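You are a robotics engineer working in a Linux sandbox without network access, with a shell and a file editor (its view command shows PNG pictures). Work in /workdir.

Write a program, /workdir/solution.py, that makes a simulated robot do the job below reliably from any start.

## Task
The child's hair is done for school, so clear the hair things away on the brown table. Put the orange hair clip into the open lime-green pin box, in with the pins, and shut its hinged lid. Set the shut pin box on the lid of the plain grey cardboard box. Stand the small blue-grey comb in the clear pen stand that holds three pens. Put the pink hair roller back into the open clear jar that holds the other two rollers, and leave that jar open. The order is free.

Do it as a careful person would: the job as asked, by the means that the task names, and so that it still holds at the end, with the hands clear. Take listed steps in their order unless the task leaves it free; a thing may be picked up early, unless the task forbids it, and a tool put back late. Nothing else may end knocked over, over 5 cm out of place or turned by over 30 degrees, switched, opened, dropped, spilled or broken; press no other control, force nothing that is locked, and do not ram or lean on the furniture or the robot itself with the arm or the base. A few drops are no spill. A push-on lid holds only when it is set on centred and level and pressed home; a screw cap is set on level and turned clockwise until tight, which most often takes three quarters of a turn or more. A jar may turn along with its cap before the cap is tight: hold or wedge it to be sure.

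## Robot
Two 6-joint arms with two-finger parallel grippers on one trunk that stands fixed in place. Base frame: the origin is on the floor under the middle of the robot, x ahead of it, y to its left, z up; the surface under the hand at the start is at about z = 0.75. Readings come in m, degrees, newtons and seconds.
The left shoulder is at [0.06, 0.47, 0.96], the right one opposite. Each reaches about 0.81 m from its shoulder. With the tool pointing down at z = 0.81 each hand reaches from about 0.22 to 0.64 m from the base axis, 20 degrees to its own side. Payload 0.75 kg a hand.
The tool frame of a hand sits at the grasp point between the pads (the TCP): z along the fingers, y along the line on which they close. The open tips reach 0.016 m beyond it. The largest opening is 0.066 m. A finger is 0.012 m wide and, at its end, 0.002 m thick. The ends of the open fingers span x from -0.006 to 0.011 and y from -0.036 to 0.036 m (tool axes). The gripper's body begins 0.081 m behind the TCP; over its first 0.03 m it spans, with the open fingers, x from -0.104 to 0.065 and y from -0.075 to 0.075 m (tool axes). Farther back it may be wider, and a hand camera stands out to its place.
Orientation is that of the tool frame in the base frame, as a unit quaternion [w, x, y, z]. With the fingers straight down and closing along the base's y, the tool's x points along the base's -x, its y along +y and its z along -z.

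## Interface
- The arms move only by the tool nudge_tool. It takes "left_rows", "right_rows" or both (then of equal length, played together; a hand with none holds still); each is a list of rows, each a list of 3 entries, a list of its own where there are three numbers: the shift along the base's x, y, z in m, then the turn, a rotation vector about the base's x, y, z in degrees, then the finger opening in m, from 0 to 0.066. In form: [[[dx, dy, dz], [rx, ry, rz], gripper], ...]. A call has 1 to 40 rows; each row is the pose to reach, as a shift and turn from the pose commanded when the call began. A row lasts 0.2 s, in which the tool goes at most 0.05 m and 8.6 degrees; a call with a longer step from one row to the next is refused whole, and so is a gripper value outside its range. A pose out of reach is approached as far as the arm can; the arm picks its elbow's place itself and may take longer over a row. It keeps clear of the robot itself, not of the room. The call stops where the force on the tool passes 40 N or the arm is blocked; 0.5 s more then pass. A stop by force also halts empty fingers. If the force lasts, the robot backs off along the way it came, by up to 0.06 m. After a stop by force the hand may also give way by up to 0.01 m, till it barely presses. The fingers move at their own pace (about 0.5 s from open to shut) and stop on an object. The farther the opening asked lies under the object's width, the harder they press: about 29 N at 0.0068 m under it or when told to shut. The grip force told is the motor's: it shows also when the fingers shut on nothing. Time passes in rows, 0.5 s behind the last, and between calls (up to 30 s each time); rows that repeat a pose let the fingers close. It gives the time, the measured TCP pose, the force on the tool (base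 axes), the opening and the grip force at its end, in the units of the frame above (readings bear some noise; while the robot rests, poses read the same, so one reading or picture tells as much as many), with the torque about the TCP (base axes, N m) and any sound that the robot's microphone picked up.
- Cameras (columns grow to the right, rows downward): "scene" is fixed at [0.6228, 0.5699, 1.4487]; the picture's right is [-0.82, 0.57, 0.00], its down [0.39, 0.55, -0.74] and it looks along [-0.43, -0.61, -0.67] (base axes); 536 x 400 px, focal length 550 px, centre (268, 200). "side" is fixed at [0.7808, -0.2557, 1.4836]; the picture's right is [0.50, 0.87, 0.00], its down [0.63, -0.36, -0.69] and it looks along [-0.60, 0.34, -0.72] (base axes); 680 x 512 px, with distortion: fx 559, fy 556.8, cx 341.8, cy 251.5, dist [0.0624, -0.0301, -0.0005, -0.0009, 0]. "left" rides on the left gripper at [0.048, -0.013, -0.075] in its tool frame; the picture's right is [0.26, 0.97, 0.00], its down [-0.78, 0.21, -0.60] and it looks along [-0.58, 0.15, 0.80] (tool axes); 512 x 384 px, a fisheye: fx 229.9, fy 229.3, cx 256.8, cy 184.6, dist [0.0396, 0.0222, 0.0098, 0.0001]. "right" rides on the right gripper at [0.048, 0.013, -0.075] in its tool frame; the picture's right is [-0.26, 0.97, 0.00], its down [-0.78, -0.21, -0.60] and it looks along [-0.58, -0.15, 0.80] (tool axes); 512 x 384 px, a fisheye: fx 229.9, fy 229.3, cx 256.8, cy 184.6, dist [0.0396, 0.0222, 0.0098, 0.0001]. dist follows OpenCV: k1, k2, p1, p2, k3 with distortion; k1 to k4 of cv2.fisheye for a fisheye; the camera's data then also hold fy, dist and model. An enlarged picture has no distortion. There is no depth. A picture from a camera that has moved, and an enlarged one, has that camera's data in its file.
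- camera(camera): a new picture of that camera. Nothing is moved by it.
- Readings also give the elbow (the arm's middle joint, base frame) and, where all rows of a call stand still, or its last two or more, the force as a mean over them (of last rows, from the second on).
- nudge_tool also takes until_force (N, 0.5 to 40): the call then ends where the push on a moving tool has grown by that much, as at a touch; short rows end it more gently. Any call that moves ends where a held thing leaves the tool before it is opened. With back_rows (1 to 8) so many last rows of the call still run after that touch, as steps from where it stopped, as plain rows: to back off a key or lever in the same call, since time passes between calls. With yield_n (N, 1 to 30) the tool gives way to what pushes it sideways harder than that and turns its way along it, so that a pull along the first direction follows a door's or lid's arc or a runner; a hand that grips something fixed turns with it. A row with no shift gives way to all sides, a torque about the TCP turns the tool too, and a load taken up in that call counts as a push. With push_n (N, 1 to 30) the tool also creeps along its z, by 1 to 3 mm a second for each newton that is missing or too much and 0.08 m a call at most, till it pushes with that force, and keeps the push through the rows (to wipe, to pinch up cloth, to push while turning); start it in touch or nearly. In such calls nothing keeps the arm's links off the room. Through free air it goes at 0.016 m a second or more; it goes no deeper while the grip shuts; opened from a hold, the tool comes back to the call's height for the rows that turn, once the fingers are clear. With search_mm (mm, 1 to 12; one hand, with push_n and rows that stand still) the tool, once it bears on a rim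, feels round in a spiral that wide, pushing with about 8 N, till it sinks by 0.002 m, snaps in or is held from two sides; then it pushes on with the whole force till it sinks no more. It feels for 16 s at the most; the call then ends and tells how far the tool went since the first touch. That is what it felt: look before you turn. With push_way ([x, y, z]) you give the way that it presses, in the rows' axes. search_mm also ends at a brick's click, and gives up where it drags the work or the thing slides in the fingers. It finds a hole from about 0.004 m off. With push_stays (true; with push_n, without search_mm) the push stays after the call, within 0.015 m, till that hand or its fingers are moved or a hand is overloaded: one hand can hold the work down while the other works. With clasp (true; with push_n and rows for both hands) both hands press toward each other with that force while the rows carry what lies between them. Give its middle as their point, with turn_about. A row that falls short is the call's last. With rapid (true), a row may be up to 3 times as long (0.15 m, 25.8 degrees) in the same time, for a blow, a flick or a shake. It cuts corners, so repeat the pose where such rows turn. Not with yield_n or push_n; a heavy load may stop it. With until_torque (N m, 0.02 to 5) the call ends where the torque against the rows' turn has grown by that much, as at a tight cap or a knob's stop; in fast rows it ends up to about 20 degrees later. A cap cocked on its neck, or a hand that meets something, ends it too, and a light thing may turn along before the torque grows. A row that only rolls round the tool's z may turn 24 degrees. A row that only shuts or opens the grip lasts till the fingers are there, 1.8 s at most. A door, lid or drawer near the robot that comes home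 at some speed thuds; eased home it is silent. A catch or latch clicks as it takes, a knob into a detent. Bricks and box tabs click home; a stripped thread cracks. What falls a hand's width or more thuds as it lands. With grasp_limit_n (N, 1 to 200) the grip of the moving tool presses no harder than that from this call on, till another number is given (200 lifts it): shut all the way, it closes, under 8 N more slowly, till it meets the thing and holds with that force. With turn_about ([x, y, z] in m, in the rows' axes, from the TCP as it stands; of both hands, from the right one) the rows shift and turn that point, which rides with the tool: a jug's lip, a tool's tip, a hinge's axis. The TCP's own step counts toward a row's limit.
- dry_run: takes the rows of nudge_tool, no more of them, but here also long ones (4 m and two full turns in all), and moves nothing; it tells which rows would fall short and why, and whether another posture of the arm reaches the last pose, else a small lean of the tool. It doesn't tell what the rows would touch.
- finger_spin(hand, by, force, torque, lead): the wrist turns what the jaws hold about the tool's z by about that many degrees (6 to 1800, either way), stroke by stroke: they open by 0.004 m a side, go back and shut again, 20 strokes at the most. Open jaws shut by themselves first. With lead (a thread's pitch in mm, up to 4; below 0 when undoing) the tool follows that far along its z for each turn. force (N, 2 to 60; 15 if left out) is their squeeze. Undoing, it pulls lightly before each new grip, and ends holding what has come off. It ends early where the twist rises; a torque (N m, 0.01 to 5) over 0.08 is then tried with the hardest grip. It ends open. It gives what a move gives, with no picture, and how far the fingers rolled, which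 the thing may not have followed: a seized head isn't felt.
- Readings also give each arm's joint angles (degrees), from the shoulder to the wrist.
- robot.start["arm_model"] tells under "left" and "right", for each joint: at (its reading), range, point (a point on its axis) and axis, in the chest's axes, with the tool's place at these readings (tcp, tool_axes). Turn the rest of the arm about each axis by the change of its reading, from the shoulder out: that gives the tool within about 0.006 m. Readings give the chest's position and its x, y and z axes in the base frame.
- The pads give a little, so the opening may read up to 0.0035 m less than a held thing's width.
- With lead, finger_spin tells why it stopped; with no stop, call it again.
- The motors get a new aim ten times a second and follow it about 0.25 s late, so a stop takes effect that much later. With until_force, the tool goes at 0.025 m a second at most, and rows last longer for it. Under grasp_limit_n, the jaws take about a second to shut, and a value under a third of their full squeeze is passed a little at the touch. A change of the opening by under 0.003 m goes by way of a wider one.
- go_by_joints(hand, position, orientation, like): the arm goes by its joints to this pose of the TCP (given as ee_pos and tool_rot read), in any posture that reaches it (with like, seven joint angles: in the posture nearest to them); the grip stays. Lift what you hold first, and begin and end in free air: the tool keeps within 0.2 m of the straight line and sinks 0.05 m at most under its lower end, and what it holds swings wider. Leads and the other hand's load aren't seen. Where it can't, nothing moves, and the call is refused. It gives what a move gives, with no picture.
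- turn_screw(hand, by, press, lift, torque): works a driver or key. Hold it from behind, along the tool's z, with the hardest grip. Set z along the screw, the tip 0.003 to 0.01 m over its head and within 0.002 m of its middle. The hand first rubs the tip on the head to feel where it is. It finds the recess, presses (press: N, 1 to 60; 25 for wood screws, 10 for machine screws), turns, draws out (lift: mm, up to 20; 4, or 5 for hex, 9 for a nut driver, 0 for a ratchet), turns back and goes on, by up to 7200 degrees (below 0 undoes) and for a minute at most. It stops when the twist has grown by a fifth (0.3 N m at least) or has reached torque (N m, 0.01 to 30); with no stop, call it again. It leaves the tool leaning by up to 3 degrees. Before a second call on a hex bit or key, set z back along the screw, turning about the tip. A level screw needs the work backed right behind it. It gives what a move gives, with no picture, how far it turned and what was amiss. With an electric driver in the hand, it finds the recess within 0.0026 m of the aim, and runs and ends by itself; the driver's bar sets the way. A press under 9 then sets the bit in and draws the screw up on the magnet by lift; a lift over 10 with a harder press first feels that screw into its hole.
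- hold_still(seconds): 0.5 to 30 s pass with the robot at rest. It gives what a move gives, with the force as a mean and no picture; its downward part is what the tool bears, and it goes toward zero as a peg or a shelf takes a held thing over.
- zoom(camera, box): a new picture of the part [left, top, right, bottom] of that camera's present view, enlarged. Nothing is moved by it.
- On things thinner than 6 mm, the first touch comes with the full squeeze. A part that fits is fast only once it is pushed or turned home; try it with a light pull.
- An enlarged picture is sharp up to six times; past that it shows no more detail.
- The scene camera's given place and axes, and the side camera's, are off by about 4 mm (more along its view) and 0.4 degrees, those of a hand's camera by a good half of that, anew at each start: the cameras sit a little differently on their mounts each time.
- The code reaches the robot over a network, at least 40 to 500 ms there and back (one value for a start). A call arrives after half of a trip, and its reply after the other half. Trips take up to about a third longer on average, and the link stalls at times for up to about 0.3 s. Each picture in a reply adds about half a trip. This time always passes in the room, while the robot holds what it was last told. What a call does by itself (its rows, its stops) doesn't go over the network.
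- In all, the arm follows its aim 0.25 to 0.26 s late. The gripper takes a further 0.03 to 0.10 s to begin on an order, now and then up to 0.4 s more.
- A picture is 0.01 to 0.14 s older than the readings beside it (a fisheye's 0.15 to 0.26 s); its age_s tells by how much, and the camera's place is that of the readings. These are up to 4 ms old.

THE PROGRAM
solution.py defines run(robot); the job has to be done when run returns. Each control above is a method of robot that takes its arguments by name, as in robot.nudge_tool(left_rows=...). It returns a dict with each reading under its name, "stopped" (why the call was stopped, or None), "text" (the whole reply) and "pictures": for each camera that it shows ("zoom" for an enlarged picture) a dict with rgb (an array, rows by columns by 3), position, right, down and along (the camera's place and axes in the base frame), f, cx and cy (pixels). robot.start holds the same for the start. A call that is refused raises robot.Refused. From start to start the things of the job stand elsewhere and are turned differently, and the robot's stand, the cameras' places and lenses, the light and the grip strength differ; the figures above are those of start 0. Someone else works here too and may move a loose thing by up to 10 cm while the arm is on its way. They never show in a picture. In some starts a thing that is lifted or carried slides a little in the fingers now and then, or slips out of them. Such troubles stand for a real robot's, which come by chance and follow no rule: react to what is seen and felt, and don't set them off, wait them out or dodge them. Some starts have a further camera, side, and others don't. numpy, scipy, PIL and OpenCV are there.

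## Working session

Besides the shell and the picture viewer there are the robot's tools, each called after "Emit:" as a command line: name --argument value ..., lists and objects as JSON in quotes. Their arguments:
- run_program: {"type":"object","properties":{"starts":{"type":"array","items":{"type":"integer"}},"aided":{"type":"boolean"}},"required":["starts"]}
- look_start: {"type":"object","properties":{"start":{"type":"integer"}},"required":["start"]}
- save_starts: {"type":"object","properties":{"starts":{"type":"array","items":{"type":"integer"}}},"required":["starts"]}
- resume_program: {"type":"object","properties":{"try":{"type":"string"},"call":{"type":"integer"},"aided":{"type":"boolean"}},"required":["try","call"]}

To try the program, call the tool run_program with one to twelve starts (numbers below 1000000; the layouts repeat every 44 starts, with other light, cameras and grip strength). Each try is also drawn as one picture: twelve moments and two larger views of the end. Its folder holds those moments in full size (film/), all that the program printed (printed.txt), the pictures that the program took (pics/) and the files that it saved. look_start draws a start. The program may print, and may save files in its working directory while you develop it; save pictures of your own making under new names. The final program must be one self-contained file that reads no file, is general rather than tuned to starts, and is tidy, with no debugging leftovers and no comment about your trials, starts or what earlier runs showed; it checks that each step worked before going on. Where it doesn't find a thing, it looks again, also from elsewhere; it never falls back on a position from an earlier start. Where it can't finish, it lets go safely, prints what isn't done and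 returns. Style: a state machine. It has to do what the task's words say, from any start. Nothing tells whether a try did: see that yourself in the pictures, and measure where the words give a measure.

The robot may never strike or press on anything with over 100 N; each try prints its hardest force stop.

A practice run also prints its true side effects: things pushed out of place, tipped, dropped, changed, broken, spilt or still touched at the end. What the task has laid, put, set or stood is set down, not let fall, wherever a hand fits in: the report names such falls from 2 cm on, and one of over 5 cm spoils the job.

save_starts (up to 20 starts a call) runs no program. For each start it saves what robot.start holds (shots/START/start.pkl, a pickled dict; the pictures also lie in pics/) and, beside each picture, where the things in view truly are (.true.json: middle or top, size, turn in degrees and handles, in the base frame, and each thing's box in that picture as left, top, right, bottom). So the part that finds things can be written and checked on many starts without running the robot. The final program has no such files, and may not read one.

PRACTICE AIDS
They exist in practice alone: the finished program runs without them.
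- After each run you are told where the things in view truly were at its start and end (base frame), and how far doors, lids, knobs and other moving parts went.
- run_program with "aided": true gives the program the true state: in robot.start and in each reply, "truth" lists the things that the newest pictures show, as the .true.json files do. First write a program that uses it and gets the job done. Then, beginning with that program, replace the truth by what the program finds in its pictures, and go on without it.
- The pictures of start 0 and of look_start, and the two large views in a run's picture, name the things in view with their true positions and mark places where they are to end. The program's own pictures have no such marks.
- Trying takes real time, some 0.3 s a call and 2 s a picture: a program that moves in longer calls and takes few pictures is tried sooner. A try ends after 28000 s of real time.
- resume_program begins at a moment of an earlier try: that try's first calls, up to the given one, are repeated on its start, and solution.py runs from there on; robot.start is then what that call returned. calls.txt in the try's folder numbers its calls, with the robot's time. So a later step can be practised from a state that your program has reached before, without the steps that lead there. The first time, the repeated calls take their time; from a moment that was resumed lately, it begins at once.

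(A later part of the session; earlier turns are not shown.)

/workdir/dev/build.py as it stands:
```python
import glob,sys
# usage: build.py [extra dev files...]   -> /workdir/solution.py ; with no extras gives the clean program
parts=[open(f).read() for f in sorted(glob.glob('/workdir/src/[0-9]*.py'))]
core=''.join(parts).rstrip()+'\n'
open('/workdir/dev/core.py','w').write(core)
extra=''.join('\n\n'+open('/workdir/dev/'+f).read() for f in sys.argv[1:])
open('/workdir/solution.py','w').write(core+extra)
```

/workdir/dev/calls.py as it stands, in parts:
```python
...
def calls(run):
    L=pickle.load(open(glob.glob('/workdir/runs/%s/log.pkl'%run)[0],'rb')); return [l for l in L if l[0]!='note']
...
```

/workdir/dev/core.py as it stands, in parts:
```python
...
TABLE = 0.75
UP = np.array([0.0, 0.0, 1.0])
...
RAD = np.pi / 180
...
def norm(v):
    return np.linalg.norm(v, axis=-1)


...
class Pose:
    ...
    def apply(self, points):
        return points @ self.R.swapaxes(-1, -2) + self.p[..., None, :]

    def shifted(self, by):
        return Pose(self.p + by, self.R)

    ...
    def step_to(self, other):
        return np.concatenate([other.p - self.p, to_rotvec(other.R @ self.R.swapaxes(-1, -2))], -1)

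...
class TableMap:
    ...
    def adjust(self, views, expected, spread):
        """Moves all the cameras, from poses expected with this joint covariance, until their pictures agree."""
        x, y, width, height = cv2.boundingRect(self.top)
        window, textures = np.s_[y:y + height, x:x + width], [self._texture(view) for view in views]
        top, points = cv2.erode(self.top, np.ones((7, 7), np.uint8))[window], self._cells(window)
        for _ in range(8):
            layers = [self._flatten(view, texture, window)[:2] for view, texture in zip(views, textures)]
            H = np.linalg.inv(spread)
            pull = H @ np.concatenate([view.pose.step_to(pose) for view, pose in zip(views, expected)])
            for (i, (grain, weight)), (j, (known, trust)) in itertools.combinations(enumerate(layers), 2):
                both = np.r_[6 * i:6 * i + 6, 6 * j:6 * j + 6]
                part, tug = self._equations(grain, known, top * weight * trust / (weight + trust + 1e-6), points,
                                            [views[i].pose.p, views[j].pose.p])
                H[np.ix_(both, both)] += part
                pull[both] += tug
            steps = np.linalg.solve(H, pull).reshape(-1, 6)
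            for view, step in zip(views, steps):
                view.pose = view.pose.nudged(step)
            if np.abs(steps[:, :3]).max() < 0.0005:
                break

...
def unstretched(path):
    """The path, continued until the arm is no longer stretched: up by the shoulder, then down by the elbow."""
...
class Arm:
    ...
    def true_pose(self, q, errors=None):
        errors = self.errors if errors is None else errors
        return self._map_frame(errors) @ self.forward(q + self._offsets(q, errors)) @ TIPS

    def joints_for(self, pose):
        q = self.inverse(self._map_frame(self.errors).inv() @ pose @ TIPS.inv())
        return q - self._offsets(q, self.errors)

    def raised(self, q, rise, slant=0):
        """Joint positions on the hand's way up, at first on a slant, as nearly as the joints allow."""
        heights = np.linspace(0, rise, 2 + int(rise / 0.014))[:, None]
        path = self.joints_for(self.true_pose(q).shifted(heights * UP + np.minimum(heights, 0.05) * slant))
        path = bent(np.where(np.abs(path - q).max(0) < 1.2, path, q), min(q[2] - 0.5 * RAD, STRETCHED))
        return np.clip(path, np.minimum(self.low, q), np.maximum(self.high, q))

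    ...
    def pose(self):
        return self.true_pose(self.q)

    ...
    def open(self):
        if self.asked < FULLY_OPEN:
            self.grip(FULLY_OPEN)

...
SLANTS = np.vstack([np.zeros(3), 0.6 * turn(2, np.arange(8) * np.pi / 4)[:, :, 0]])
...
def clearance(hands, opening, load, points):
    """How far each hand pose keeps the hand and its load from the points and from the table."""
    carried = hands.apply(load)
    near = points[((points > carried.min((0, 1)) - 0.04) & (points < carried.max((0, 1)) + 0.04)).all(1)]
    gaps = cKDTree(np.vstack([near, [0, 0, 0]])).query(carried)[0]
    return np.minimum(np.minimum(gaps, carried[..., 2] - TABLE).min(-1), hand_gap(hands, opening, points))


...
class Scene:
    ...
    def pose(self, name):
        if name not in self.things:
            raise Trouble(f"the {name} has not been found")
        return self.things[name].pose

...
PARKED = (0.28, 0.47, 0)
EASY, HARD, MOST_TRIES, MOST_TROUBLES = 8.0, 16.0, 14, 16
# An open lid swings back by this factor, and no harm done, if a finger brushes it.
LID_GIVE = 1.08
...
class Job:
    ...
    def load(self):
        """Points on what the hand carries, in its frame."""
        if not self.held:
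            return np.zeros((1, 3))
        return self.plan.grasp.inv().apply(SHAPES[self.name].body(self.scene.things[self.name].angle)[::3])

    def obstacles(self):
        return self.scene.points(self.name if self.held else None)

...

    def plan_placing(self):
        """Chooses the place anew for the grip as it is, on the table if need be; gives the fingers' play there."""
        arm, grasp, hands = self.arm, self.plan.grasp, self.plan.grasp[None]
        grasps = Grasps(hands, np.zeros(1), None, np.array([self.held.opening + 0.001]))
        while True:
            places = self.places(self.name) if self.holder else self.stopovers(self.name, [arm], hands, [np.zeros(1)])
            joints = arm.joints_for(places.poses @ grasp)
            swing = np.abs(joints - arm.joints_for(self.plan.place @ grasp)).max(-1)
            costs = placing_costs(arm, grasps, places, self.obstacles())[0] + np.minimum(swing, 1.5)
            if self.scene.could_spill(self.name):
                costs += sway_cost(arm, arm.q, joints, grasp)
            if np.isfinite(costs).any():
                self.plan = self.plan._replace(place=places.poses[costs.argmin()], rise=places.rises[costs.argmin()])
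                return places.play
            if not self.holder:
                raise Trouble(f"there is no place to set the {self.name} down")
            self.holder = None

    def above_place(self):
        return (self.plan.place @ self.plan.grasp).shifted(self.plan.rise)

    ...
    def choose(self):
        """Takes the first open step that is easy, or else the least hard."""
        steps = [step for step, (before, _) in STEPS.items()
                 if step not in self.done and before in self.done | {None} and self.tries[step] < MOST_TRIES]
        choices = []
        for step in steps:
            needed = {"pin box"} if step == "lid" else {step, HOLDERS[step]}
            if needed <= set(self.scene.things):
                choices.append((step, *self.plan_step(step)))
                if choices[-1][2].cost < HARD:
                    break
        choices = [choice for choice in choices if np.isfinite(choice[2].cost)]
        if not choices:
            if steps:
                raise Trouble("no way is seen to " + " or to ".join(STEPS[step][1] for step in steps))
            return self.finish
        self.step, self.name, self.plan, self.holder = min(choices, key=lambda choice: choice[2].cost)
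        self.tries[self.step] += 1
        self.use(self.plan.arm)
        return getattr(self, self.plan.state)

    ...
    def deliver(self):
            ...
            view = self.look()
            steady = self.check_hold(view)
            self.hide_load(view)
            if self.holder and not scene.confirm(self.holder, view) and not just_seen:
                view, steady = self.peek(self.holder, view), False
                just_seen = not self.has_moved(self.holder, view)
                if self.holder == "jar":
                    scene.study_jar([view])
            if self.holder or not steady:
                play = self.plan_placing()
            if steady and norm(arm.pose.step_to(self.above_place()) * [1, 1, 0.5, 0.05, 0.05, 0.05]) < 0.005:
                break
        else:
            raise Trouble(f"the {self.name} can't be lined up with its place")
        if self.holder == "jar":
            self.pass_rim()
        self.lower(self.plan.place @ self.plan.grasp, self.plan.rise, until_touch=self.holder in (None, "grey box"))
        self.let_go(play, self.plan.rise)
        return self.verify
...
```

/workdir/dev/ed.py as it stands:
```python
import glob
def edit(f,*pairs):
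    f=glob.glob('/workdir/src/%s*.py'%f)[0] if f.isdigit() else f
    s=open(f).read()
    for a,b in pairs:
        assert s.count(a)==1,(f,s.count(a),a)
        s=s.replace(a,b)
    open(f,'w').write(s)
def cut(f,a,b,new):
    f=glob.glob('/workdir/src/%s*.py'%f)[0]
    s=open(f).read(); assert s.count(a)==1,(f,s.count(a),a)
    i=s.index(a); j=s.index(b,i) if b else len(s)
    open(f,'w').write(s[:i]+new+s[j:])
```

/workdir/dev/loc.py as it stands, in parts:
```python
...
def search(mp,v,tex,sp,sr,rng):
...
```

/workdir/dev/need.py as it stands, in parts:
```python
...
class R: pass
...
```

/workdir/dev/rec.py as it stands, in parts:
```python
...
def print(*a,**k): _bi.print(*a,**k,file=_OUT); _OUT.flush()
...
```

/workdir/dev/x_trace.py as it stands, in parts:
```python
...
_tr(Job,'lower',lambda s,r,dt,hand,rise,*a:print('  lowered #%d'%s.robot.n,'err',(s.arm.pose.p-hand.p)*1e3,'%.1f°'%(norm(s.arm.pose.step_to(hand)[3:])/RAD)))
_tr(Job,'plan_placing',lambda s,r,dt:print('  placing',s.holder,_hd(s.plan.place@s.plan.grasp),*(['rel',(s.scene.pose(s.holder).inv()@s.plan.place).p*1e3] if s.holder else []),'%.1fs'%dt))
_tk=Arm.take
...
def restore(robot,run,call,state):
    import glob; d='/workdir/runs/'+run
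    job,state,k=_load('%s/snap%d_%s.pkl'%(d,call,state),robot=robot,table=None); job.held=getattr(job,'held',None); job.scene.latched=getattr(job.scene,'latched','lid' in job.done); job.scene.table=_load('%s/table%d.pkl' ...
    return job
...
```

```bash
cd /workdir/dev; cat > slips.py <<'EOF'
import pickle,glob,sys,numpy as np
np.set_printoptions(precision=0,suppress=True,linewidth=200)
NM={'roller':'hair roller','comb':'fine comb','clip':'orange hair clip','pin box':'pin box'}
n=0; H={}
for d in sorted(sum([glob.glob('/workdir/runs/%s_*'%p) for p in sys.argv[1:]],[])):
    try: L=pickle.load(open(d+'/log.pkl','rb'))
    except Exception: continue
    n+=1; thing=state=None; calls=[l for l in L if l[0]!='note']; k=0; last={}
    for l in L:
        if l[0]=='note':
            kw=l[2] if isinstance(l[2],dict) else l[1]
            if l[1]=='state' or (isinstance(l[1],dict) and 'thing' in l[1]): state,thing,holder=kw['name'],kw['thing'],kw['holder']
            continue
        r=l[2]; k+=1
        if l[0]=='nudge_tool':
            side='left' if 'left_rows' in l[1] else 'right'
            rows=l[1][side+'_rows']; p=np.array(r[side+'_ee_pos'])
            if state=='deliver' and side in last and len(rows)>8:
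                zs=last[side][2]+np.array([x[0][2] for x in rows])-0.766
                H.setdefault((thing,holder),[]).append((zs.max()*1e3,zs.mean()*1e3,len(rows)))
            if r['stopped'] and 'left the tool' in r['stopped']:
                T=[]
                for m in calls[k-1:k+30]:
                    T=[t for t in (m[2].get('truth') or []) if t['name']==NM[thing]] if m is not calls[k-1] else []
                    if T: break
                t=min(T,key=lambda t:np.linalg.norm(np.array(t['centre'])[:2]-p[:2])) if T else None
                print(d[14:],thing,'>',holder,'tip z %.0f'%((p[2]-0.766)*1e3),'at',p[:2]*1e3,*(['lands',np.array(t['centre'])*1e3,'dist %.0f'%(np.linalg.norm(np.array(t['centre'])[:2]-p[:2])*1e3),'tilt',t.get('tilt')] if t else []))
            last[side]=p
print(n,'runs')
for k,v in sorted(H.items(),key=str): v=np.array(v); print(k,len(v),'max z pct',np.percentile(v[:,0],[10,50,90,100]),'mean z',np.percentile(v[:,1],[10,50,90]),'rows',np.percentile(v[:,2],[50,90]))
EOF
cat rec.py | head -40; python3 slips.py 042 043 044 045 046 050 052 053 054 058
```

```text
# development only: records every call, keeps prints out of the tool's reply
import pickle as _pk, time as _time, traceback as _tb, builtins as _bi
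_OUT=open('out.txt','w')
def print(*a,**k): _bi.print(*a,**k,file=_OUT); _OUT.flush()
np.set_printoptions(suppress=True,precision=1,linewidth=200)
LOG=[]
def _pack(r):
    r=dict(r); r['pictures']={c:{**p,'rgb':cv2.imencode('.png',p['rgb'])[1]} for c,p in (r.get('pictures') or {}).items()}
    return r
class Rec:
    def __init__(s,robot): s._r=robot; s.start=robot.start; s.Refused=robot.Refused; s.n=0; s.truth=robot.start.get('truth'); LOG.append(('start',{},_pack(robot.start)))
    seen={}
    def watch(s,T):
        job=JOB and JOB[0]; busy={'roller':'hair roller','comb':'fine comb','clip':'orange hair clip','pin box':'pin box'}.get(job.name if job and job.held else None)
        for t in T:
            n,c=t['name'],np.array(t['centre'])*1e3
            if n in('pin box lid','orange hair clip jaw','hair pin','pen') or n==busy or (busy=='pin box' and 'clip' in n): s.seen.pop(n,None); continue
            if n=='hair roller':
                if t['foot_top_z'][0]>0.752 and t['tilt']<45: continue
            if n in s.seen and sum(u['name']==n for u in T)<(4 if n=='hair roller' else 2):
                c0,t0,k=s.seen[n]
                if 2.5<norm(c-c0)<(110 if n in('fine comb','orange hair clip','pin box','hair roller','roller jar','pen stand','gift box lid') else 30) or abs(t.get('tilt',0)-t0.get('tilt',0))>8: print('   >> #%d-%d'%(k,s.n),n,c-c0,'yaw',t0.get('yaw'),t.get('yaw'),'tilt',t.get('tilt'))
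                elif norm(c-c0)<=2.5: c=c0
            s.seen[n]=(c,t,s.n)
    def __getattr__(s,name):
        def call(**k):
            r=getattr(s._r,name)(**k); s.n+=1; LOG.append((name,k,_pack(r))); s.truth=r.get('truth') or s.truth
            if r.get('stopped'): print('   !! stopped',s.n,r['stopped'][:75],'e%.0f'%r['left_joint angles' if 'left_rows' in k else 'right_joint angles'][3])
            s.watch(r.get('truth') or [])
            for key in r:
                if 'sound' in key or 'hear' in key: print('   ~~',s.n,key,r[key])
                if 'out of reach' in key: print('   !! short',s.n,r[key])
            return r
        return call
def note(tag,**k): LOG.append(('note',tag,copy.deepcopy(k)))
_inner=run
def run(robot):
    t0=_time.time()
    try: _inner(Rec(robot))
    except BaseException: print(_tb.format_exc()); _bi.print('CRASH',_tb.format_exc().splitlines()[-1])
043_start100 pin box > grey box tip z 80 at [442. -26.] lands [451. -49. 763.] dist 25 tilt 5
043_start101 pin box > grey box tip z 43 at [350.   0.] lands [375.  -1. 760.] dist 25 tilt 0
043_start97 comb > stand tip z 38 at [267. 254.] lands [299. 257. 751.] dist 32 tilt 90
044_start115 pin box > None tip z 42 at [505. -75.] lands [515. -47. 760.] dist 30 tilt 0
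045_start120 pin box > grey box tip z 131 at [375. -21.] lands [359. -25. 760.] dist 16 tilt 0
045_start120 pin box > grey box tip z 47 at [332. -32.] lands [355. -26. 760.] dist 24 tilt 0
045_start122 pin box > grey box tip z 41 at [337. -39.] lands [364. -37. 760.] dist 27 tilt 0
045_start123 comb > stand tip z 132 at [279. 129.] lands [317. 105. 751.] dist 45 tilt 90
045_start123 comb > stand tip z 37 at [273. 123.] lands [296. 150. 751.] dist 36 tilt 90
050_start66 pin box > grey box tip z 47 at [ 349. -131.] lands [ 370. -132.  760.] dist 21 tilt 0
050_start66 pin box > grey box tip z 72 at [443. -67.] lands [ 411. -105.  760.] dist 49 tilt 0
050_start67 pin box > None tip z 42 at [452. -66.] lands [459. -47. 760.] dist 20 tilt 0
050_start67 pin box > grey box tip z 86 at [496.  74.] lands [422.   9. 760.] dist 99 tilt 0
053_start148 pin box > grey box tip z 83 at [ 340. -148.] lands [ 303. -171.  760.] dist 44 tilt 0
054_start162 pin box > grey box tip z 43 at [404. -48.] lands [433. -65. 760.] dist 33 tilt 0
054_start163 pin box > grey box tip z 41 at [383.  20.] lands [385.   3. 760.] dist 17 tilt 0
058_start200 clip > pin box tip z 144 at [ 601. -119.] lands [ 119. -188.    1.] dist 487 tilt 0
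058_start211 comb > stand tip z 32 at [277. 132.] lands [250. 107. 751.] dist 37 tilt 90
78 runs
('clip', 'pin box') 87 max z pct [ 98. 119. 135. 180.] mean z [ 69.  83. 108.] rows [22. 30.]
('clip', None) 4 max z pct [ 45.  64. 109. 124.] mean z [38. 51. 83.] rows [18. 24.]
('comb', 'stand') 179 max z pct [146. 198. 228. 266.] mean z [128. 140. 179.] rows [13. 36.]
('comb', None) 7 max z pct [184. 198. 229. 234.] mean z [136. 170. 193.] rows [20. 28.]
('pin box', 'grey box') 194 max z pct [102. 131. 173. 226.] mean z [ 83. 112. 150.] rows [17. 25.]
('pin box', None) 51 max z pct [ 41.  76. 145. 178.] mean z [31. 48. 97.] rows [19. 31.]
('roller', 'jar') 156 max z pct [135. 149. 170. 196.] mean z [115. 127. 144.] rows [12. 17.]
('roller', None) 12 max z pct [ 80. 130. 171. 175.] mean z [ 73. 106. 133.] rows [16. 23.]
```

```bash
cd /workdir; sed -n '/plan comb/,/== verify/p' runs/058_start193/out.txt | cut -c1-140 | head -70; grep -c "lined up" runs/0{43,44,45,46,50,52,53,54,58}_*/out.txt | grep -v ":0"
```

```text
  plan comb comb -> stand left 3.7 (274,133,1) tilt 10 az -134 cam dn => (341,231,107) tilt 70 az 45 cam up
== pick comb call 61
  follow comb #65  [-1.   0.2] -0.3° q0.39 
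  follow comb #69  [-0.1 -0.3] 0.0° q0.46 
  touch #73 True z 2.0 F 11.2
  lowered #73 err [ 1.  -1.3  1.1] 0.3°
  grip #76 28.1 z 2.0 19.2 
  look 77 False 0.39
== deliver comb call 78
  hold #79  28.1 q 0.52 0.51 0.46 [-0.9  0.1  1.7] -0.7°
  placing stand (340,231,109) tilt 70 az 45 cam up rel [-19.   -9.   69.8] 0.9s
  hold #82 SLID 28.1 q 0.36 0.53 0.45 [-0.5 -0.2  1.8] 3.0°
  confirm stand True [-0.6  0.2] q0.43
  placing stand (335,233,110) tilt 67 az 59 cam up rel [-18.4  -4.9  69.8] 0.9s
  hold #85  28.1 q 0.53 0.50 0.44 [-0.1  0.4  0.6] -0.4°
  confirm stand True [-1.6  0.7] q0.42
  placing stand (338,230,110) tilt 67 az 49 cam up rel [-19.   -9.   69.8] 0.9s
  hold #87  28.1 q 0.55 0.52 0.50 [-0.4  0.3  1.4] -0.8°
  confirm stand True [ 1.5 -0.6] q0.41
  placing stand (335,233,110) tilt 67 az 60 cam up rel [-18.4  -4.9  69.8] 1.0s
  hold #89  28.1 q 0.55 0.51 0.46 [-0.4  0.4  1. ] -0.6°
  confirm stand True [-0.9 -0.5] q0.43
  placing stand (339,229,110) tilt 67 az 49 cam up rel [-19.   -9.   69.8] 0.9s
  hold #91  27.8 q 0.57 0.51 0.47 [-0.2  0.3  1. ] -0.7°
  confirm stand True [1.3 0.1] q0.41
  placing stand (335,233,110) tilt 67 az 59 cam up rel [-18.4  -4.9  69.8] 0.8s
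  hold #93  28.0 q 0.55 0.51 0.45 [-0.1  0.3  0.4] -0.5°
  confirm stand True [-0.7  0.1] q0.44
  placing stand (339,229,110) tilt 67 az 49 cam up rel [-19.   -9.   69.8] 0.9s
  hold #95  28.0 q 0.57 0.53 0.43 [-0.2  0.4  0.7] -0.6°
  confirm stand True [0.9 0.3] q0.40
  placing stand (336,233,110) tilt 67 az 60 cam up rel [-18.4  -4.9  69.8] 0.9s
  hold #97  27.9 q 0.56 0.52 0.49 [-0.1  0.4 -0.3] -0.3°
  confirm stand True [-1.  -0.7] q0.43
  placing stand (339,229,110) tilt 67 az 49 cam up rel [-19.   -9.   69.8] 0.9s
Trouble: the comb can't be lined up with its place
== recover comb call 97
== deliver comb call 98
  hold #99  27.9 q 0.54 0.49 0.46 [-0.3  0.5  0.6] -0.4°
  placing stand (339,229,110) tilt 67 az 49 cam up rel [-19.   -9.   69.8] 0.8s
  hold #101  27.8 q 0.59 0.51 0.47 [-0.6  0.4  1.8] -0.9°
  confirm stand True [2.2 0.3] q0.39
  placing stand (336,233,110) tilt 67 az 57 cam up rel [-18.4  -4.9  69.8] 0.9s
  hold #103  28.1 q 0.56 0.51 0.44 [-0.2  0.4  0.4] -0.5°
  confirm stand True [-1.6 -0.3] q0.43
  placing stand (339,229,110) tilt 67 az 48 cam up rel [-19.   -9.   69.8] 0.8s
  hold #105  28.0 q 0.58 0.52 0.47 [-0.3  0.3  1.1] -0.7°
  confirm stand True [1.1 0.7] q0.40
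  placing stand (336,234,110) tilt 67 az 57 cam up rel [-18.4  -4.9  69.8] 0.8s
  hold #107  28.2 q 0.50 0.50 0.43 [-0.3  0.3 -0.1] -0.3°
  confirm stand True [-1.3 -0.5] q0.41
  placing stand (339,229,110) tilt 67 az 46 cam up rel [-19.   -9.   69.8] 0.8s
  hold #109  28.1 q 0.57 0.52 0.43 [0.1 0.3 0.2] -0.9°
  confirm stand True [-0.   0.3] q0.41
  placing stand (335,233,110) tilt 67 az 60 cam up rel [-18.4  -4.9  69.8] 0.9s
  hold #112  28.1 q 0.49 0.50 0.43 [ 0.   0.1 -0.7] 0.1°
  confirm stand True [-0.8 -0.1] q0.45
  placing stand (339,229,110) tilt 67 az 48 cam up rel [-19.   -9.   69.8] 0.9s
  hold #115  28.1 q 0.54 0.54 0.42 [ 0.4 -0.1 -1.1] -0.2°
  confirm stand True [ 1.1 -0.1] q0.38
  placing stand (336,233,110) tilt 67 az 61 cam up rel [-18.4  -4.9  69.8] 0.9s
  hold #118  28.1 q 0.48 0.49 0.45 [ 0.5  0.1 -2. ] 0.3°
  confirm stand True [-0.9 -0.2] q0.45
  placing stand (339,229,110) tilt 67 az 48 cam up rel [-19.   -9.   69.8] 0.9s
Trouble: the comb can't be lined up with its place
== recover comb call 118
== deliver comb call 119
  hold #120  28.1 q 0.49 0.50 0.45 [ 0.3  0.1 -1.2] 0.1°
  placing None (281,79,5) tilt 13 az 94 cam dn 2.5s
  hold #124  28.1 q 0.51 0.55 0.45 [-0.1 -0.3 -0.5] -0.9°
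runs/058_start193/out.txt:2
runs/058_start211/out.txt:2
```

```bash
cd /workdir/dev; python3 build.py x_trace.py rec.py; cat > low.py <<'EOF'
from need import *
import need
np.set_printoptions(precision=0,suppress=True,linewidth=200)
def route2(arm, goal, load, points, pace, enough, step=0.025):
    def gaps(path): return clearance(arm.true_pose(path), arm.opening, load, points)
    def leeway(q, slant): return np.minimum(gaps(arm.raised(q, 0.06, slant)), 0.014).mean() - 0.001 * norm(slant)
    ends, best = (arm.q, arm.joints_for(goal)), (0.004, None)
    slants = [SLANTS[0] if leeway(q, SLANTS[0]) > 0.013 else max(SLANTS, key=lambda slant: leeway(q, slant)) for q in ends]
    for level in TABLE + np.arange(0, 0.31, step):
        up, down = (unstretched(arm.raised(q, max(level - pose.p[2], 0), slant)) for q, pose, slant in zip(ends, (arm.pose, goal), slants))
        count = 2 * int(np.abs((down[-1] - up[-1]) * [1, 1, 1, 0.7, 0.7, 0.6]).max() / pace) + 3
        across = np.linspace(up[-1], down[-1], count)
        gap = gaps(across).min()
        if gap > best[0] and all(leg.min() > min(0.003, leg[0] - 0.001) for leg in (gaps(up), gaps(down))):
            best = gap, np.vstack([up[1:], across[::2], down[::-1]])
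            if gap > enough: break
    P=arm.true_pose(best[1]); z=P.apply(load)[...,2].min(-1)-TABLE
    d=norm(np.diff(P.p,axis=0)); 
    return z.max()*1e3,(z[1:]*d).sum()/d.sum()*1e3,d.sum()*1e3,gaps(ends[1][None])[0]*1e3
out={}
for d in sorted(glob.glob('/workdir/runs/05[234]_*')):
    for f in glob.glob(d+'/snap*_deliver.pkl'):
        n=int(re.search(r'snap(\d+)',f)[1]); job=restore(R(),d.split('/')[-1],n,'deliver')
        if not job.held or job.tries['holding']: continue
        try: r=[route2(job.arm,job.above_place().shifted(0.012*UP),job.load(),job.obstacles(),3.5*RAD,e,s) for e,s in((0.022,0.025),(0.022,0.0125),(0.016,0.0125),(0.012,0.0125))]
        except Exception as e: print(f,e); continue
        out.setdefault((job.name,job.holder),[]).append(r)
for k,v in out.items():
    v=np.array(v); print(k,len(v),'max',np.median(v[:,:,0],0),'mean',np.median(v[:,:,1],0),'len',np.median(v[:,:,2],0),'endgap',np.percentile(v[:,0,3],[10,50,90]))
EOF
time python3 low.py
```

```text
('pin box', 'grey box') 26 max [112. 112. 112. 105.] mean [100.  99.  90.  87.] len [327. 327. 323. 304.] endgap [26. 37. 42.]
('roller', 'jar') 24 max [121. 121. 121. 121.] mean [100.  98.  95.  92.] len [181. 172. 162. 151.] endgap [32. 32. 32.]
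('comb', 'stand') 24 max [210. 204. 198. 173.] mean [141. 133. 124. 110.] len [381. 358. 337. 317.] endgap [21. 21. 22.]
('clip', 'pin box') 24 max [99. 99. 71. 54.] mean [89. 89. 61. 45.] len [244. 232. 175. 160.] endgap [15. 19. 22.]
('pin box', None) 15 max [64. 51. 43. 43.] mean [43. 43. 37. 37.] len [166. 166. 153. 153.] endgap [24. 42. 43.]
('roller', None) 8 max [43. 43. 43. 43.] mean [39. 39. 39. 38.] len [97. 97. 96. 96.] endgap [39. 42. 43.]
real	0m24.239s
user	0m23.222s
sys	0m0.596s
```

```bash
cd /workdir/dev; cat > /tmp/e.py <<'EOF'
from ed import *
edit('80',
('''EASY, HARD, MOST_TRIES, MOST_TROUBLES = 8.0, 16.0, 14, 16
''','''# The costs up to which a plan is easy and from which it is hard.
EASY, HARD = 8.0, 14.0
MOST_TRIES, MOST_TROUBLES, MOST_SEARCHES = 14, 16, 6
'''),
('''    def plan_placing(self):
        """Chooses the place anew for the grip as it is, on the table if need be; gives the fingers' play there."""
''','''    def plan_placing(self, inertia=1):
        """Chooses the place anew for the grip as it is, on the table if need be; gives the fingers' play there."""
'''),
('''[0] + np.minimum(swing, 1.5)
''','''[0] + inertia * np.minimum(swing, 1.5)
'''),
('''        for _ in range(8):
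            if norm(arm.pose.step_to(self.above_place())''','''        for inertia in 2 ** np.arange(8):
            if norm(arm.pose.step_to(self.above_place())'''),
('''            if self.holder or not steady:
                play = self.plan_placing()
''','''            if self.holder or not steady:
                play = self.plan_placing(inertia)
'''),
('''        if not choices:
            if steps:
''','''        self.tries["search"] = 0 if choices else self.tries["search"] + 1
        if not choices:
            if steps and self.tries["search"] < MOST_SEARCHES:
'''),
)
EOF
PYTHONPATH=. python3 /tmp/e.py; sed -i "s/^_tr(Job,'plan_placing',lambda s,r,dt:/_tr(Job,'plan_placing',lambda s,r,dt,*a:/" x_trace.py; python3 build.py x_trace.py rec.py; awk 'length>120' ../src/*.py
```

```text
(no output)
```

Emit:
run_program --starts '[164,165,166,167,168,169,170,171]' --aided true

```text
start 164: the program ran to its end; ended at 546 s after 230 calls; force stops 0; side effects: none; picture: runs/060_start164/film.png
truly, at the start (base frame, m): orange hair clip middle [0.555, -0.24, 0.751], turned -153.0 degrees; pin box middle [0.592, -0.169, 0.76], turned -42.0 degrees; pin box lid middle [0.618, -0.14, 0.799], turned to 101.1 degrees (shut 0.0, open 115.0); gift box lid middle [0.636, 0.127, 0.811], turned -45.0 degrees; fine comb middle [0.319, 0.036, 0.751], turned -45.0 degrees; pen stand middle [0.417, 0.177, 0.788], turned -45.0 degrees; hair roller middle [0.511, -0.027, 0.78], turned 112.0 degrees; roller jar middle [0.495, 0.071, 0.794], turned -45.0 degrees; pen middle [0.408, 0.176, 0.812], turned -42.0 degrees; pen middle [0.431, 0.153, 0.811], turned -46.0 degrees; pen middle [0.416, 0.192, 0.808], turned -44.0 degrees; hair roller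 middle [0.48, 0.075, 0.784], turned -100.0 degrees; hair roller middle [0.506, 0.081, 0.784], turned -100.0 degrees; orange hair clip jaw middle [0.553, -0.241, 0.758], turned to -0.0 degrees (shut 0.0, open 26.0); charging plug middle [0.48, 0.261, 0.753], turned -174.0 degrees; hair pin middle [0.582, -0.18, 0.755], turned -47.0 degrees
truly, at the end (base frame, m): orange hair clip middle [0.637, 0.126, 0.82], turned -166.0 degrees; pin box middle [0.637, 0.128, 0.823], turned -30.0 degrees; pin box lid middle [0.637, 0.128, 0.837], turned to 0.0 degrees (shut 0.0, open 115.0); gift box lid middle [0.637, 0.127, 0.811], turned -45.0 degrees; fine comb middle [0.414, 0.159, 0.805], turned -44.0 degrees; pen stand middle [0.417, 0.177, 0.788], turned -45.0 degrees; hair roller middle [0.499, 0.056, 0.784], turned 97.0 degrees; roller jar middle [0.495, 0.071, 0.794], turned -45.0 degrees; folded notice middle [0.339, 0.401, 0.765], its own corners [[0.305, 0.317, 0.75], [0.331, 0.32, 0.807], [0.314, 0.479, 0.807], [0.288, 0.476, 0.75]], 53% lying open; phone middle [0.455, 0.388, 0.754], turned -174.0 degrees; pen middle [0.416, 0.192, 0.808], turned -44.0 degrees; pen middle [0.408, 0.176, 0.813], turned -41.0 degrees; charging plug middle [0.48, 0.261, 0.753], turned -174.0 degrees; pen middle [0.432, 0.153, 0.812], turned -46.0 degrees
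truly, parts that move: pin box lid turns from 0 (shut) to 115 (open) degrees: 101.1 at the start, 0 to 101.5 on the way, 0 at the end; orange hair clip jaw turns from 0 (shut) to 26 (open) degrees: -0 at the start, -0 to -0 on the way, -0 at the end; right wardrobe door turns from 0 (shut) to 88 (open) degrees: 0 at the start, 0 to 0 on the way, 0 at the end

start 165: the program ran to its end; ended at 582 s after 267 calls; force stops 0; side effects: none; picture: runs/060_start165/film.png
truly, at the start (base frame, m): orange hair clip middle [0.532, -0.16, 0.751], turned -175.0 degrees; pin box middle [0.568, -0.073, 0.76], turned 149.0 degrees; pin box lid middle [0.548, -0.106, 0.799], turned to 101.1 degrees (shut 0.0, open 115.0); gift box lid middle [0.566, 0.128, 0.811], turned -45.0 degrees; fine comb middle [0.248, 0.036, 0.751], turned -45.0 degrees; pen stand middle [0.346, 0.177, 0.788], turned -45.0 degrees; hair roller middle [0.457, -0.124, 0.78], turned -41.0 degrees; roller jar middle [0.424, 0.071, 0.794], turned -45.0 degrees; pen middle [0.337, 0.176, 0.812], turned -42.0 degrees; pen middle [0.36, 0.153, 0.811], turned -46.0 degrees; pen middle [0.345, 0.193, 0.808], turned -44.0 degrees; hair roller middle [0.409, 0.075, 0.784], turned -99.0 degrees; hair roller middle [0.435, 0.082, 0.784], turned -99.0 degrees; charging plug middle [0.409, 0.261, 0.753], turned -174.0 degrees; orange hair clip jaw middle [0.529, -0.16, 0.758], turned to -0.0 degrees (shut 0.0, open 26.0); folded notice middle [0.269, 0.401, 0.765], its own corners [[0.234, 0.317, 0.75], [0.26, 0.32, 0.807], [0.243, 0.479, 0.807], [0.218, 0.476, 0.75]], 53% lying open
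truly, at the end (base frame, m): orange hair clip middle [0.567, 0.127, 0.82], turned -91.0 degrees; pin box middle [0.568, 0.126, 0.823], turned -45.0 degrees; pin box lid middle [0.567, 0.125, 0.837], turned to -0.0 degrees (shut 0.0, open 115.0); gift box lid middle [0.566, 0.127, 0.811], turned -45.0 degrees; fine comb middle [0.34, 0.162, 0.801], turned -44.0 degrees; pen stand middle [0.346, 0.177, 0.788], turned -45.0 degrees; hair roller middle [0.427, 0.058, 0.784], turned -42.0 degrees; roller jar middle [0.424, 0.071, 0.794], turned -45.0 degrees; folded notice middle [0.269, 0.401, 0.765], its own corners [[0.234, 0.317, 0.75], [0.26, 0.32, 0.807], [0.243, 0.479, 0.807], [0.218, 0.476, 0.75]], 53% lying open; phone middle [0.384, 0.388, 0.754], turned -174.0 degrees; pen middle [0.345, 0.193, 0.808], turned -44.0 degrees; charging plug middle [0.409, 0.261, 0.753], turned -174.0 degrees; pen middle [0.338, 0.177, 0.813], turned -41.0 degrees; pen middle [0.36, 0.153, 0.811], turned -45.0 degrees; radio tuning knob middle [0.627, 0.407, 0.777], turned to 0.0 degrees (shut 0.0, open 270.0); trinket box lid middle [0.692, 0.5, 0.904], turned to -0.0 degrees (shut 0.0, open 105.0)
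truly, parts that move: pin box lid turns from 0 (shut) to 115 (open) degrees: 101.1 at the start, -0 to 104.9 on the way, -0 at the end; orange hair clip jaw turns from 0 (shut) to 26 (open) degrees: -0 at the start, -0 to -0 on the way, -0 at the end; radio tuning knob turns from 0 (shut) to 270 (open) degrees: 0 at the start, 0 to 0 on the way, 0 at the end; trinket box lid turns from 0 (shut) to 105 (open) degrees: -0 at the start, -0 to -0 on the way, -0 at the end; card wallet flap turns from 0 (shut) to 170 (open) degrees: -0 at the start, -0 to -0 on the way, -0 at the end

start 166: the program ran to its end; ended at 1062 s after 471 calls; force stops 0; side effects: pin box tipped; hair pin tipped; picture: runs/060_start166/film.png
truly, at the start (base frame, m): orange hair clip middle [0.592, -0.275, 0.751], turned 160.0 degrees; pin box middle [0.487, -0.017, 0.76], turned 152.0 degrees; pin box lid middle [0.468, -0.052, 0.799], turned to 101.1 degrees (shut 0.0, open 115.0); gift box lid middle [0.566, 0.127, 0.811], turned -45.0 degrees; fine comb middle [0.248, 0.036, 0.751], turned -45.0 degrees; pen stand middle [0.346, 0.177, 0.788], turned -45.0 degrees; hair roller middle [0.434, -0.088, 0.78], turned 100.0 degrees; roller jar middle [0.424, 0.071, 0.794], turned -45.0 degrees; pen middle [0.337, 0.176, 0.812], turned -42.0 degrees; pen middle [0.36, 0.153, 0.811], turned -46.0 degrees; pen middle [0.345, 0.192, 0.808], turned -44.0 degrees; hair roller middle [0.409, 0.075, 0.784], turned -100.0 degrees; hair roller middle [0.435, 0.081, 0.784], turned -100.0 degrees; charging plug middle [0.409, 0.261, 0.753], turned -174.0 degrees; gift box middle [0.566, 0.127, 0.779], turned -45.0 degrees; hair pin middle [0.494, -0.004, 0.755], turned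 147.0 degrees
truly, at the end (base frame, m): orange hair clip middle [0.31, 0.055, 0.767], turned 138.0 degrees; pin box middle [0.309, 0.054, 0.782], turned -133.0 degrees; pin box lid middle [0.299, 0.044, 0.783], turned to 0.0 degrees (shut 0.0, open 115.0); gift box lid middle [0.566, 0.127, 0.811], turned -45.0 degrees; fine comb middle [0.338, 0.162, 0.801], turned -44.0 degrees; pen stand middle [0.346, 0.176, 0.788], turned -45.0 degrees; hair roller middle [0.428, 0.058, 0.784], turned 130.0 degrees; roller jar middle [0.424, 0.07, 0.794], turned -44.0 degrees; folded notice middle [0.269, 0.401, 0.765], its own corners [[0.234, 0.317, 0.75], [0.26, 0.32, 0.807], [0.244, 0.479, 0.807], [0.218, 0.476, 0.75]], 53% lying open; phone middle [0.384, 0.388, 0.754], turned -174.0 degrees; pen middle [0.345, 0.192, 0.808], turned -45.0 degrees; charging plug middle [0.409, 0.261, 0.753], turned -174.0 degrees; pen middle [0.337, 0.176, 0.813], turned -42.0 degrees; pen middle [0.36, 0.152, 0.811], turned -46.0 degrees; trinket box lid middle [0.692, 0.5, 0.904], turned to -0.0 degrees (shut 0.0, open 105.0); radio tuning knob middle [0.627, 0.407, 0.777], turned to 0.0 degrees (shut 0.0, open 270.0)
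truly, parts that move: pin box lid turns from 0 (shut) to 115 (open) degrees: 101.1 at the start, 0 to 107.6 on the way, 0 at the end; radio tuning knob turns from 0 (shut) to 270 (open) degrees: 0 at the start, 0 to 0 on the way, 0 at the end; trinket box lid turns from 0 (shut) to 105 (open) degrees: -0 at the start, -0 to -0 on the way, -0 at the end; orange hair clip jaw turns from 0 (shut) to 26 (open) degrees: -0 at the start, -0 to -0 on the way, -0 at the end; card wallet flap turns from 0 (shut) to 170 (open) degrees: -0 at the start, -0 to -0 on the way, -0 at the end

start 167: the program ran to its end; ended at 400 s after 209 calls; force stops 0; side effects: none; picture: runs/060_start167/film.png
truly, at the start (base frame, m): orange hair clip middle [0.665, -0.156, 0.751], turned 157.0 degrees; pin box middle [0.495, -0.003, 0.76], turned -75.0 degrees; pin box lid middle [0.533, 0.008, 0.799], turned to 101.1 degrees (shut 0.0, open 115.0); gift box lid middle [0.566, 0.198, 0.811], turned -45.0 degrees; fine comb middle [0.248, 0.107, 0.751], turned -45.0 degrees; pen stand middle [0.346, 0.247, 0.788], turned -45.0 degrees; hair roller middle [0.358, -0.006, 0.78], turned -61.0 degrees; roller jar middle [0.424, 0.141, 0.794], turned -45.0 degrees; pen middle [0.337, 0.247, 0.812], turned -42.0 degrees; pen middle [0.36, 0.224, 0.811], turned -46.0 degrees; pen middle [0.345, 0.263, 0.808], turned -44.0 degrees; hair roller middle [0.409, 0.146, 0.784], turned -100.0 degrees; hair roller middle [0.435, 0.152, 0.784], turned -100.0 degrees; charging plug middle [0.409, 0.331, 0.753], turned -174.0 degrees; gift box middle [0.566, 0.198, 0.779], turned -45.0 degrees; phone middle [0.384, 0.458, 0.754], turned -174.0 degrees
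truly, at the end (base frame, m): orange hair clip middle [0.571, 0.203, 0.82], turned -86.0 degrees; pin box middle [0.57, 0.199, 0.823], turned -44.0 degrees; pin box lid middle [0.57, 0.199, 0.837], turned to -0.0 degrees (shut 0.0, open 115.0); gift box lid middle [0.566, 0.198, 0.811], turned -45.0 degrees; fine comb middle [0.337, 0.229, 0.801], turned -39.0 degrees; pen stand middle [0.343, 0.244, 0.788], turned -43.0 degrees; hair roller middle [0.427, 0.126, 0.784], turned -60.0 degrees; roller jar middle [0.425, 0.141, 0.794], turned -45.0 degrees; folded notice middle [0.269, 0.472, 0.765], its own corners [[0.234, 0.388, 0.75], [0.26, 0.39, 0.807], [0.244, 0.549, 0.807], [0.218, 0.547, 0.75]], 53% lying open; phone middle [0.384, 0.458, 0.754], turned -174.0 degrees; pen middle [0.341, 0.259, 0.808], turned -43.0 degrees; pen middle [0.335, 0.243, 0.812], turned -31.0 degrees; charging plug middle [0.409, 0.331, 0.753], turned -174.0 degrees; pen middle [0.357, 0.22, 0.811], turned -41.0 degrees; radio tuning knob middle [0.627, 0.478, 0.777], turned to 0.0 degrees (shut 0.0, open 270.0); hair roller middle [0.41, 0.145, 0.784], turned -99.0 degrees
truly, parts that move: pin box lid turns from 0 (shut) to 115 (open) degrees: 101.1 at the start, 0 to 101.1 on the way, -0 at the end; orange hair clip jaw turns from 0 (shut) to 26 (open) degrees: -0 at the start, -0 to -0 on the way, -0 at the end; radio tuning knob turns from 0 (shut) to 270 (open) degrees: 0 at the start, 0 to 0 on the way, 0 at the end

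start 168: the program ran to its end; ended at 553 s after 280 calls; force stops 0; side effects: none; picture: runs/060_start168/film.png
truly, at the start (base frame, m): orange hair clip middle [0.599, -0.199, 0.751], turned -159.0 degrees; pin box middle [0.522, -0.093, 0.76], turned 47.0 degrees; pin box lid middle [0.493, -0.066, 0.799], turned to 101.1 degrees (shut 0.0, open 115.0); gift box lid middle [0.566, 0.127, 0.811], turned -45.0 degrees; fine comb middle [0.248, 0.036, 0.751], turned -45.0 degrees; pen stand middle [0.346, 0.177, 0.788], turned -45.0 degrees; hair roller middle [0.46, -0.158, 0.78], turned -20.0 degrees; roller jar middle [0.424, 0.071, 0.794], turned -45.0 degrees; pen middle [0.337, 0.176, 0.812], turned -42.0 degrees; pen middle [0.36, 0.153, 0.811], turned -46.0 degrees; pen middle [0.345, 0.192, 0.808], turned -44.0 degrees; hair roller middle [0.409, 0.075, 0.784], turned -100.0 degrees; hair roller middle [0.435, 0.081, 0.784], turned -100.0 degrees; charging plug middle [0.409, 0.261, 0.753], turned -174.0 degrees; hair pin middle [0.522, -0.093, 0.755], turned 47.0 degrees; hair pin middle [0.532, -0.103, 0.755], turned 42.0 degrees
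truly, at the end (base frame, m): orange hair clip middle [0.569, 0.131, 0.82], turned 45.0 degrees; pin box middle [0.568, 0.128, 0.823], turned -165.0 degrees; pin box lid middle [0.568, 0.129, 0.837], turned to -0.0 degrees (shut 0.0, open 115.0); gift box lid middle [0.566, 0.127, 0.811], turned -45.0 degrees; fine comb middle [0.34, 0.162, 0.801], turned -45.0 degrees; pen stand middle [0.347, 0.177, 0.788], turned -45.0 degrees; hair roller middle [0.432, 0.054, 0.784], turned -21.0 degrees; roller jar middle [0.425, 0.07, 0.794], turned -44.0 degrees; folded notice middle [0.269, 0.401, 0.765], its own corners [[0.234, 0.317, 0.75], [0.26, 0.32, 0.807], [0.244, 0.479, 0.807], [0.218, 0.476, 0.75]], 53% lying open; phone middle [0.384, 0.388, 0.754], turned -174.0 degrees; pen middle [0.345, 0.192, 0.808], turned -44.0 degrees; charging plug middle [0.409, 0.261, 0.753], turned -174.0 degrees; pen middle [0.338, 0.177, 0.813], turned -41.0 degrees; pen middle [0.361, 0.153, 0.812], turned -46.0 degrees; trinket box lid middle [0.692, 0.5, 0.904], turned to -0.0 degrees (shut 0.0, open 105.0); trinket box middle [0.693, 0.5, 0.877], turned 9.0 degrees
truly, parts that move: pin box lid turns from 0 (shut) to 115 (open) degrees: 101.1 at the start, 0 to 101.1 on the way, -0 at the end; radio tuning knob turns from 0 (shut) to 270 (open) degrees: 0 at the start, 0 to 0 on the way, 0 at the end; trinket box lid turns from 0 (shut) to 105 (open) degrees: -0 at the start, -0 to -0 on the way, -0 at the end; orange hair clip jaw turns from 0 (shut) to 26 (open) degrees: -0 at the start, -0 to -0 on the way, -0 at the end; card wallet flap turns from 0 (shut) to 170 (open) degrees: -0 at the start, -0 to -0 on the way, -0 at the end

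start 169: the program ran to its end; ended at 509 s after 249 calls; force stops 0; side effects: none; picture: runs/060_start169/film.png
truly, at the start (base frame, m): orange hair clip middle [0.595, -0.244, 0.751], turned 124.0 degrees; pin box middle [0.536, -0.12, 0.76], turned -153.0 degrees; pin box lid middle [0.553, -0.155, 0.799], turned to 101.1 degrees (shut 0.0, open 115.0); gift box lid middle [0.601, 0.163, 0.811], turned -45.0 degrees; fine comb middle [0.284, 0.071, 0.751], turned -45.0 degrees; pen stand middle [0.382, 0.212, 0.788], turned -45.0 degrees; hair roller middle [0.378, -0.073, 0.78], turned 20.0 degrees; roller jar middle [0.46, 0.106, 0.794], turned -45.0 degrees; pen middle [0.373, 0.211, 0.812], turned -42.0 degrees; pen middle [0.396, 0.188, 0.811], turned -46.0 degrees; pen middle [0.381, 0.228, 0.808], turned -44.0 degrees; hair roller middle [0.445, 0.11, 0.784], turned -100.0 degrees; hair roller middle [0.471, 0.117, 0.784], turned -100.0 degrees; hair pin middle [0.529, -0.107, 0.755], turned -158.0 degrees; hair pin middle [0.535, -0.119, 0.755], turned -153.0 degrees; charging plug middle [0.445, 0.296, 0.753], turned -174.0 degrees
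truly, at the end (base frame, m): orange hair clip middle [0.603, 0.162, 0.82], turned 165.0 degrees; pin box middle [0.605, 0.161, 0.823], turned -166.0 degrees; pin box lid middle [0.605, 0.161, 0.837], turned to -0.0 degrees (shut 0.0, open 115.0); gift box lid middle [0.602, 0.163, 0.811], turned -45.0 degrees; fine comb middle [0.377, 0.196, 0.804], turned -45.0 degrees; pen stand middle [0.382, 0.212, 0.788], turned -45.0 degrees; hair roller middle [0.463, 0.091, 0.784], turned 38.0 degrees; roller jar middle [0.46, 0.106, 0.794], turned -44.0 degrees; folded notice middle [0.304, 0.436, 0.765], its own corners [[0.27, 0.352, 0.75], [0.295, 0.355, 0.807], [0.279, 0.514, 0.807], [0.253, 0.511, 0.75]], 53% lying open; phone middle [0.419, 0.423, 0.754], turned -174.0 degrees; pen middle [0.381, 0.228, 0.808], turned -44.0 degrees; pen middle [0.373, 0.212, 0.813], turned -41.0 degrees; charging plug middle [0.445, 0.296, 0.753], turned -174.0 degrees; pen middle [0.396, 0.188, 0.812], turned -47.0 degrees; radio tuning knob middle [0.662, 0.443, 0.777], turned to 0.0 degrees (shut 0.0, open 270.0)
truly, parts that move: pin box lid turns from 0 (shut) to 115 (open) degrees: 101.1 at the start, 0 to 101.1 on the way, -0 at the end; orange hair clip jaw turns from 0 (shut) to 26 (open) degrees: -0 at the start, -0 to -0 on the way, -0 at the end; radio tuning knob turns from 0 (shut) to 270 (open) degrees: 0 at the start, 0 to 0 on the way, 0 at the end

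start 170: the program ran to its end; ended at 555 s after 281 calls; force stops 0; side effects: none; picture: runs/060_start170/film.png
truly, at the start (base frame, m): orange hair clip middle [0.521, -0.022, 0.751], turned 138.0 degrees; pin box middle [0.515, -0.131, 0.76], turned 111.0 degrees; pin box lid middle [0.478, -0.145, 0.799], turned to 101.1 degrees (shut 0.0, open 115.0); gift box lid middle [0.601, 0.163, 0.811], turned -45.0 degrees; fine comb middle [0.284, 0.071, 0.751], turned -45.0 degrees; pen stand middle [0.382, 0.212, 0.788], turned -45.0 degrees; hair roller middle [0.375, 0.0, 0.78], turned 121.0 degrees; roller jar middle [0.46, 0.106, 0.794], turned -45.0 degrees; pen middle [0.373, 0.211, 0.812], turned -42.0 degrees; pen middle [0.396, 0.188, 0.811], turned -46.0 degrees; pen middle [0.381, 0.228, 0.808], turned -44.0 degrees; hair roller middle [0.445, 0.11, 0.784], turned -100.0 degrees; hair roller middle [0.471, 0.117, 0.784], turned -100.0 degrees; charging plug middle [0.445, 0.296, 0.753], turned -174.0 degrees; folded notice middle [0.304, 0.436, 0.765], its own corners [[0.27, 0.352, 0.75], [0.295, 0.355, 0.807], [0.279, 0.514, 0.807], [0.253, 0.511, 0.75]], 53% lying open; gift box middle [0.601, 0.163, 0.779], turned -45.0 degrees
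truly, at the end (base frame, m): orange hair clip middle [0.605, 0.157, 0.82], turned 27.0 degrees; pin box middle [0.605, 0.161, 0.823], turned -165.0 degrees; pin box lid middle [0.605, 0.162, 0.837], turned to -0.0 degrees (shut 0.0, open 115.0); gift box lid middle [0.601, 0.162, 0.811], turned -45.0 degrees; fine comb middle [0.374, 0.198, 0.801], turned -44.0 degrees; pen stand middle [0.382, 0.212, 0.788], turned -45.0 degrees; hair roller middle [0.465, 0.094, 0.784], turned 137.0 degrees; roller jar middle [0.461, 0.107, 0.794], turned -45.0 degrees; folded notice middle [0.304, 0.436, 0.765], its own corners [[0.27, 0.352, 0.75], [0.295, 0.355, 0.807], [0.279, 0.514, 0.807], [0.253, 0.511, 0.75]], 53% lying open; phone middle [0.419, 0.423, 0.754], turned -174.0 degrees; pen middle [0.381, 0.228, 0.808], turned -44.0 degrees; pen middle [0.373, 0.212, 0.813], turned -41.0 degrees; charging plug middle [0.445, 0.296, 0.753], turned -174.0 degrees; pen middle [0.396, 0.188, 0.811], turned -46.0 degrees
truly, parts that move: pin box lid turns from 0 (shut) to 115 (open) degrees: 101.1 at the start, -0 to 101.1 on the way, -0 at the end; orange hair clip jaw turns from 0 (shut) to 26 (open) degrees: -0 at the start, -0 to 0.3 on the way, -0 at the end

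start 171: the program ran to its end; ended at 686 s after 355 calls; force stops 0; side effects: none; picture: runs/060_start171/film.png
truly, at the start (base frame, m): orange hair clip middle [0.485, -0.165, 0.751], turned -173.0 degrees; pin box middle [0.549, -0.066, 0.76], turned 28.0 degrees; pin box lid middle [0.53, -0.031, 0.799], turned to 101.1 degrees (shut 0.0, open 115.0); gift box lid middle [0.601, 0.092, 0.811], turned -45.0 degrees; fine comb middle [0.284, 0.001, 0.751], turned -45.0 degrees; pen stand middle [0.382, 0.141, 0.788], turned -45.0 degrees; hair roller middle [0.517, -0.144, 0.78], turned 124.0 degrees; roller jar middle [0.46, 0.035, 0.794], turned -45.0 degrees; pen middle [0.373, 0.141, 0.812], turned -42.0 degrees; pen middle [0.396, 0.118, 0.811], turned -46.0 degrees; pen middle [0.381, 0.157, 0.808], turned -44.0 degrees; orange hair clip jaw middle [0.482, -0.166, 0.758], turned to -0.0 degrees (shut 0.0, open 26.0); hair roller middle [0.445, 0.04, 0.784], turned -100.0 degrees; hair roller middle [0.471, 0.046, 0.784], turned -100.0 degrees; charging plug middle [0.445, 0.225, 0.753], turned -174.0 degrees; folded notice middle [0.304, 0.366, 0.765], its own corners [[0.27, 0.282, 0.75], [0.295, 0.284, 0.807], [0.279, 0.443, 0.807], [0.253, 0.441, 0.75]], 53% lying open
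truly, at the end (base frame, m): orange hair clip middle [0.605, 0.092, 0.82], turned 112.0 degrees; pin box middle [0.6, 0.092, 0.823], turned -45.0 degrees; pin box lid middle [0.6, 0.091, 0.837], turned to -0.0 degrees (shut 0.0, open 115.0); gift box lid middle [0.601, 0.092, 0.811], turned -45.0 degrees; fine comb middle [0.373, 0.122, 0.801], turned 134.0 degrees; pen stand middle [0.379, 0.138, 0.788], turned -48.0 degrees; hair roller middle [0.464, 0.023, 0.784], turned 141.0 degrees; roller jar middle [0.46, 0.035, 0.794], turned -45.0 degrees; folded notice middle [0.304, 0.366, 0.765], its own corners [[0.27, 0.282, 0.75], [0.295, 0.284, 0.807], [0.279, 0.443, 0.807], [0.253, 0.441, 0.75]], 53% lying open; phone middle [0.419, 0.352, 0.754], turned -174.0 degrees; pen middle [0.379, 0.154, 0.808], turned -48.0 degrees; charging plug middle [0.445, 0.225, 0.753], turned -174.0 degrees; pen middle [0.371, 0.139, 0.813], turned -43.0 degrees; pen middle [0.392, 0.113, 0.811], turned -41.0 degrees
truly, parts that move: pin box lid turns from 0 (shut) to 115 (open) degrees: 101.1 at the start, -0 to 101.1 on the way, -0 at the end; orange hair clip jaw turns from 0 (shut) to 26 (open) degrees: -0 at the start, -0 to -0 on the way, -0 at the end; right wardrobe door turns from 0 (shut) to 88 (open) degrees: 0 at the start, 0 to 0 on the way, 0 at the end; card wallet flap turns from 0 (shut) to 170 (open) degrees: -0 at the start, -0 to -0 on the way, -0 at the end; radio tuning knob turns from 0 (shut) to 270 (open) degrees: 0 at the start, 0 to 0 on the way, 0 at the end
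```

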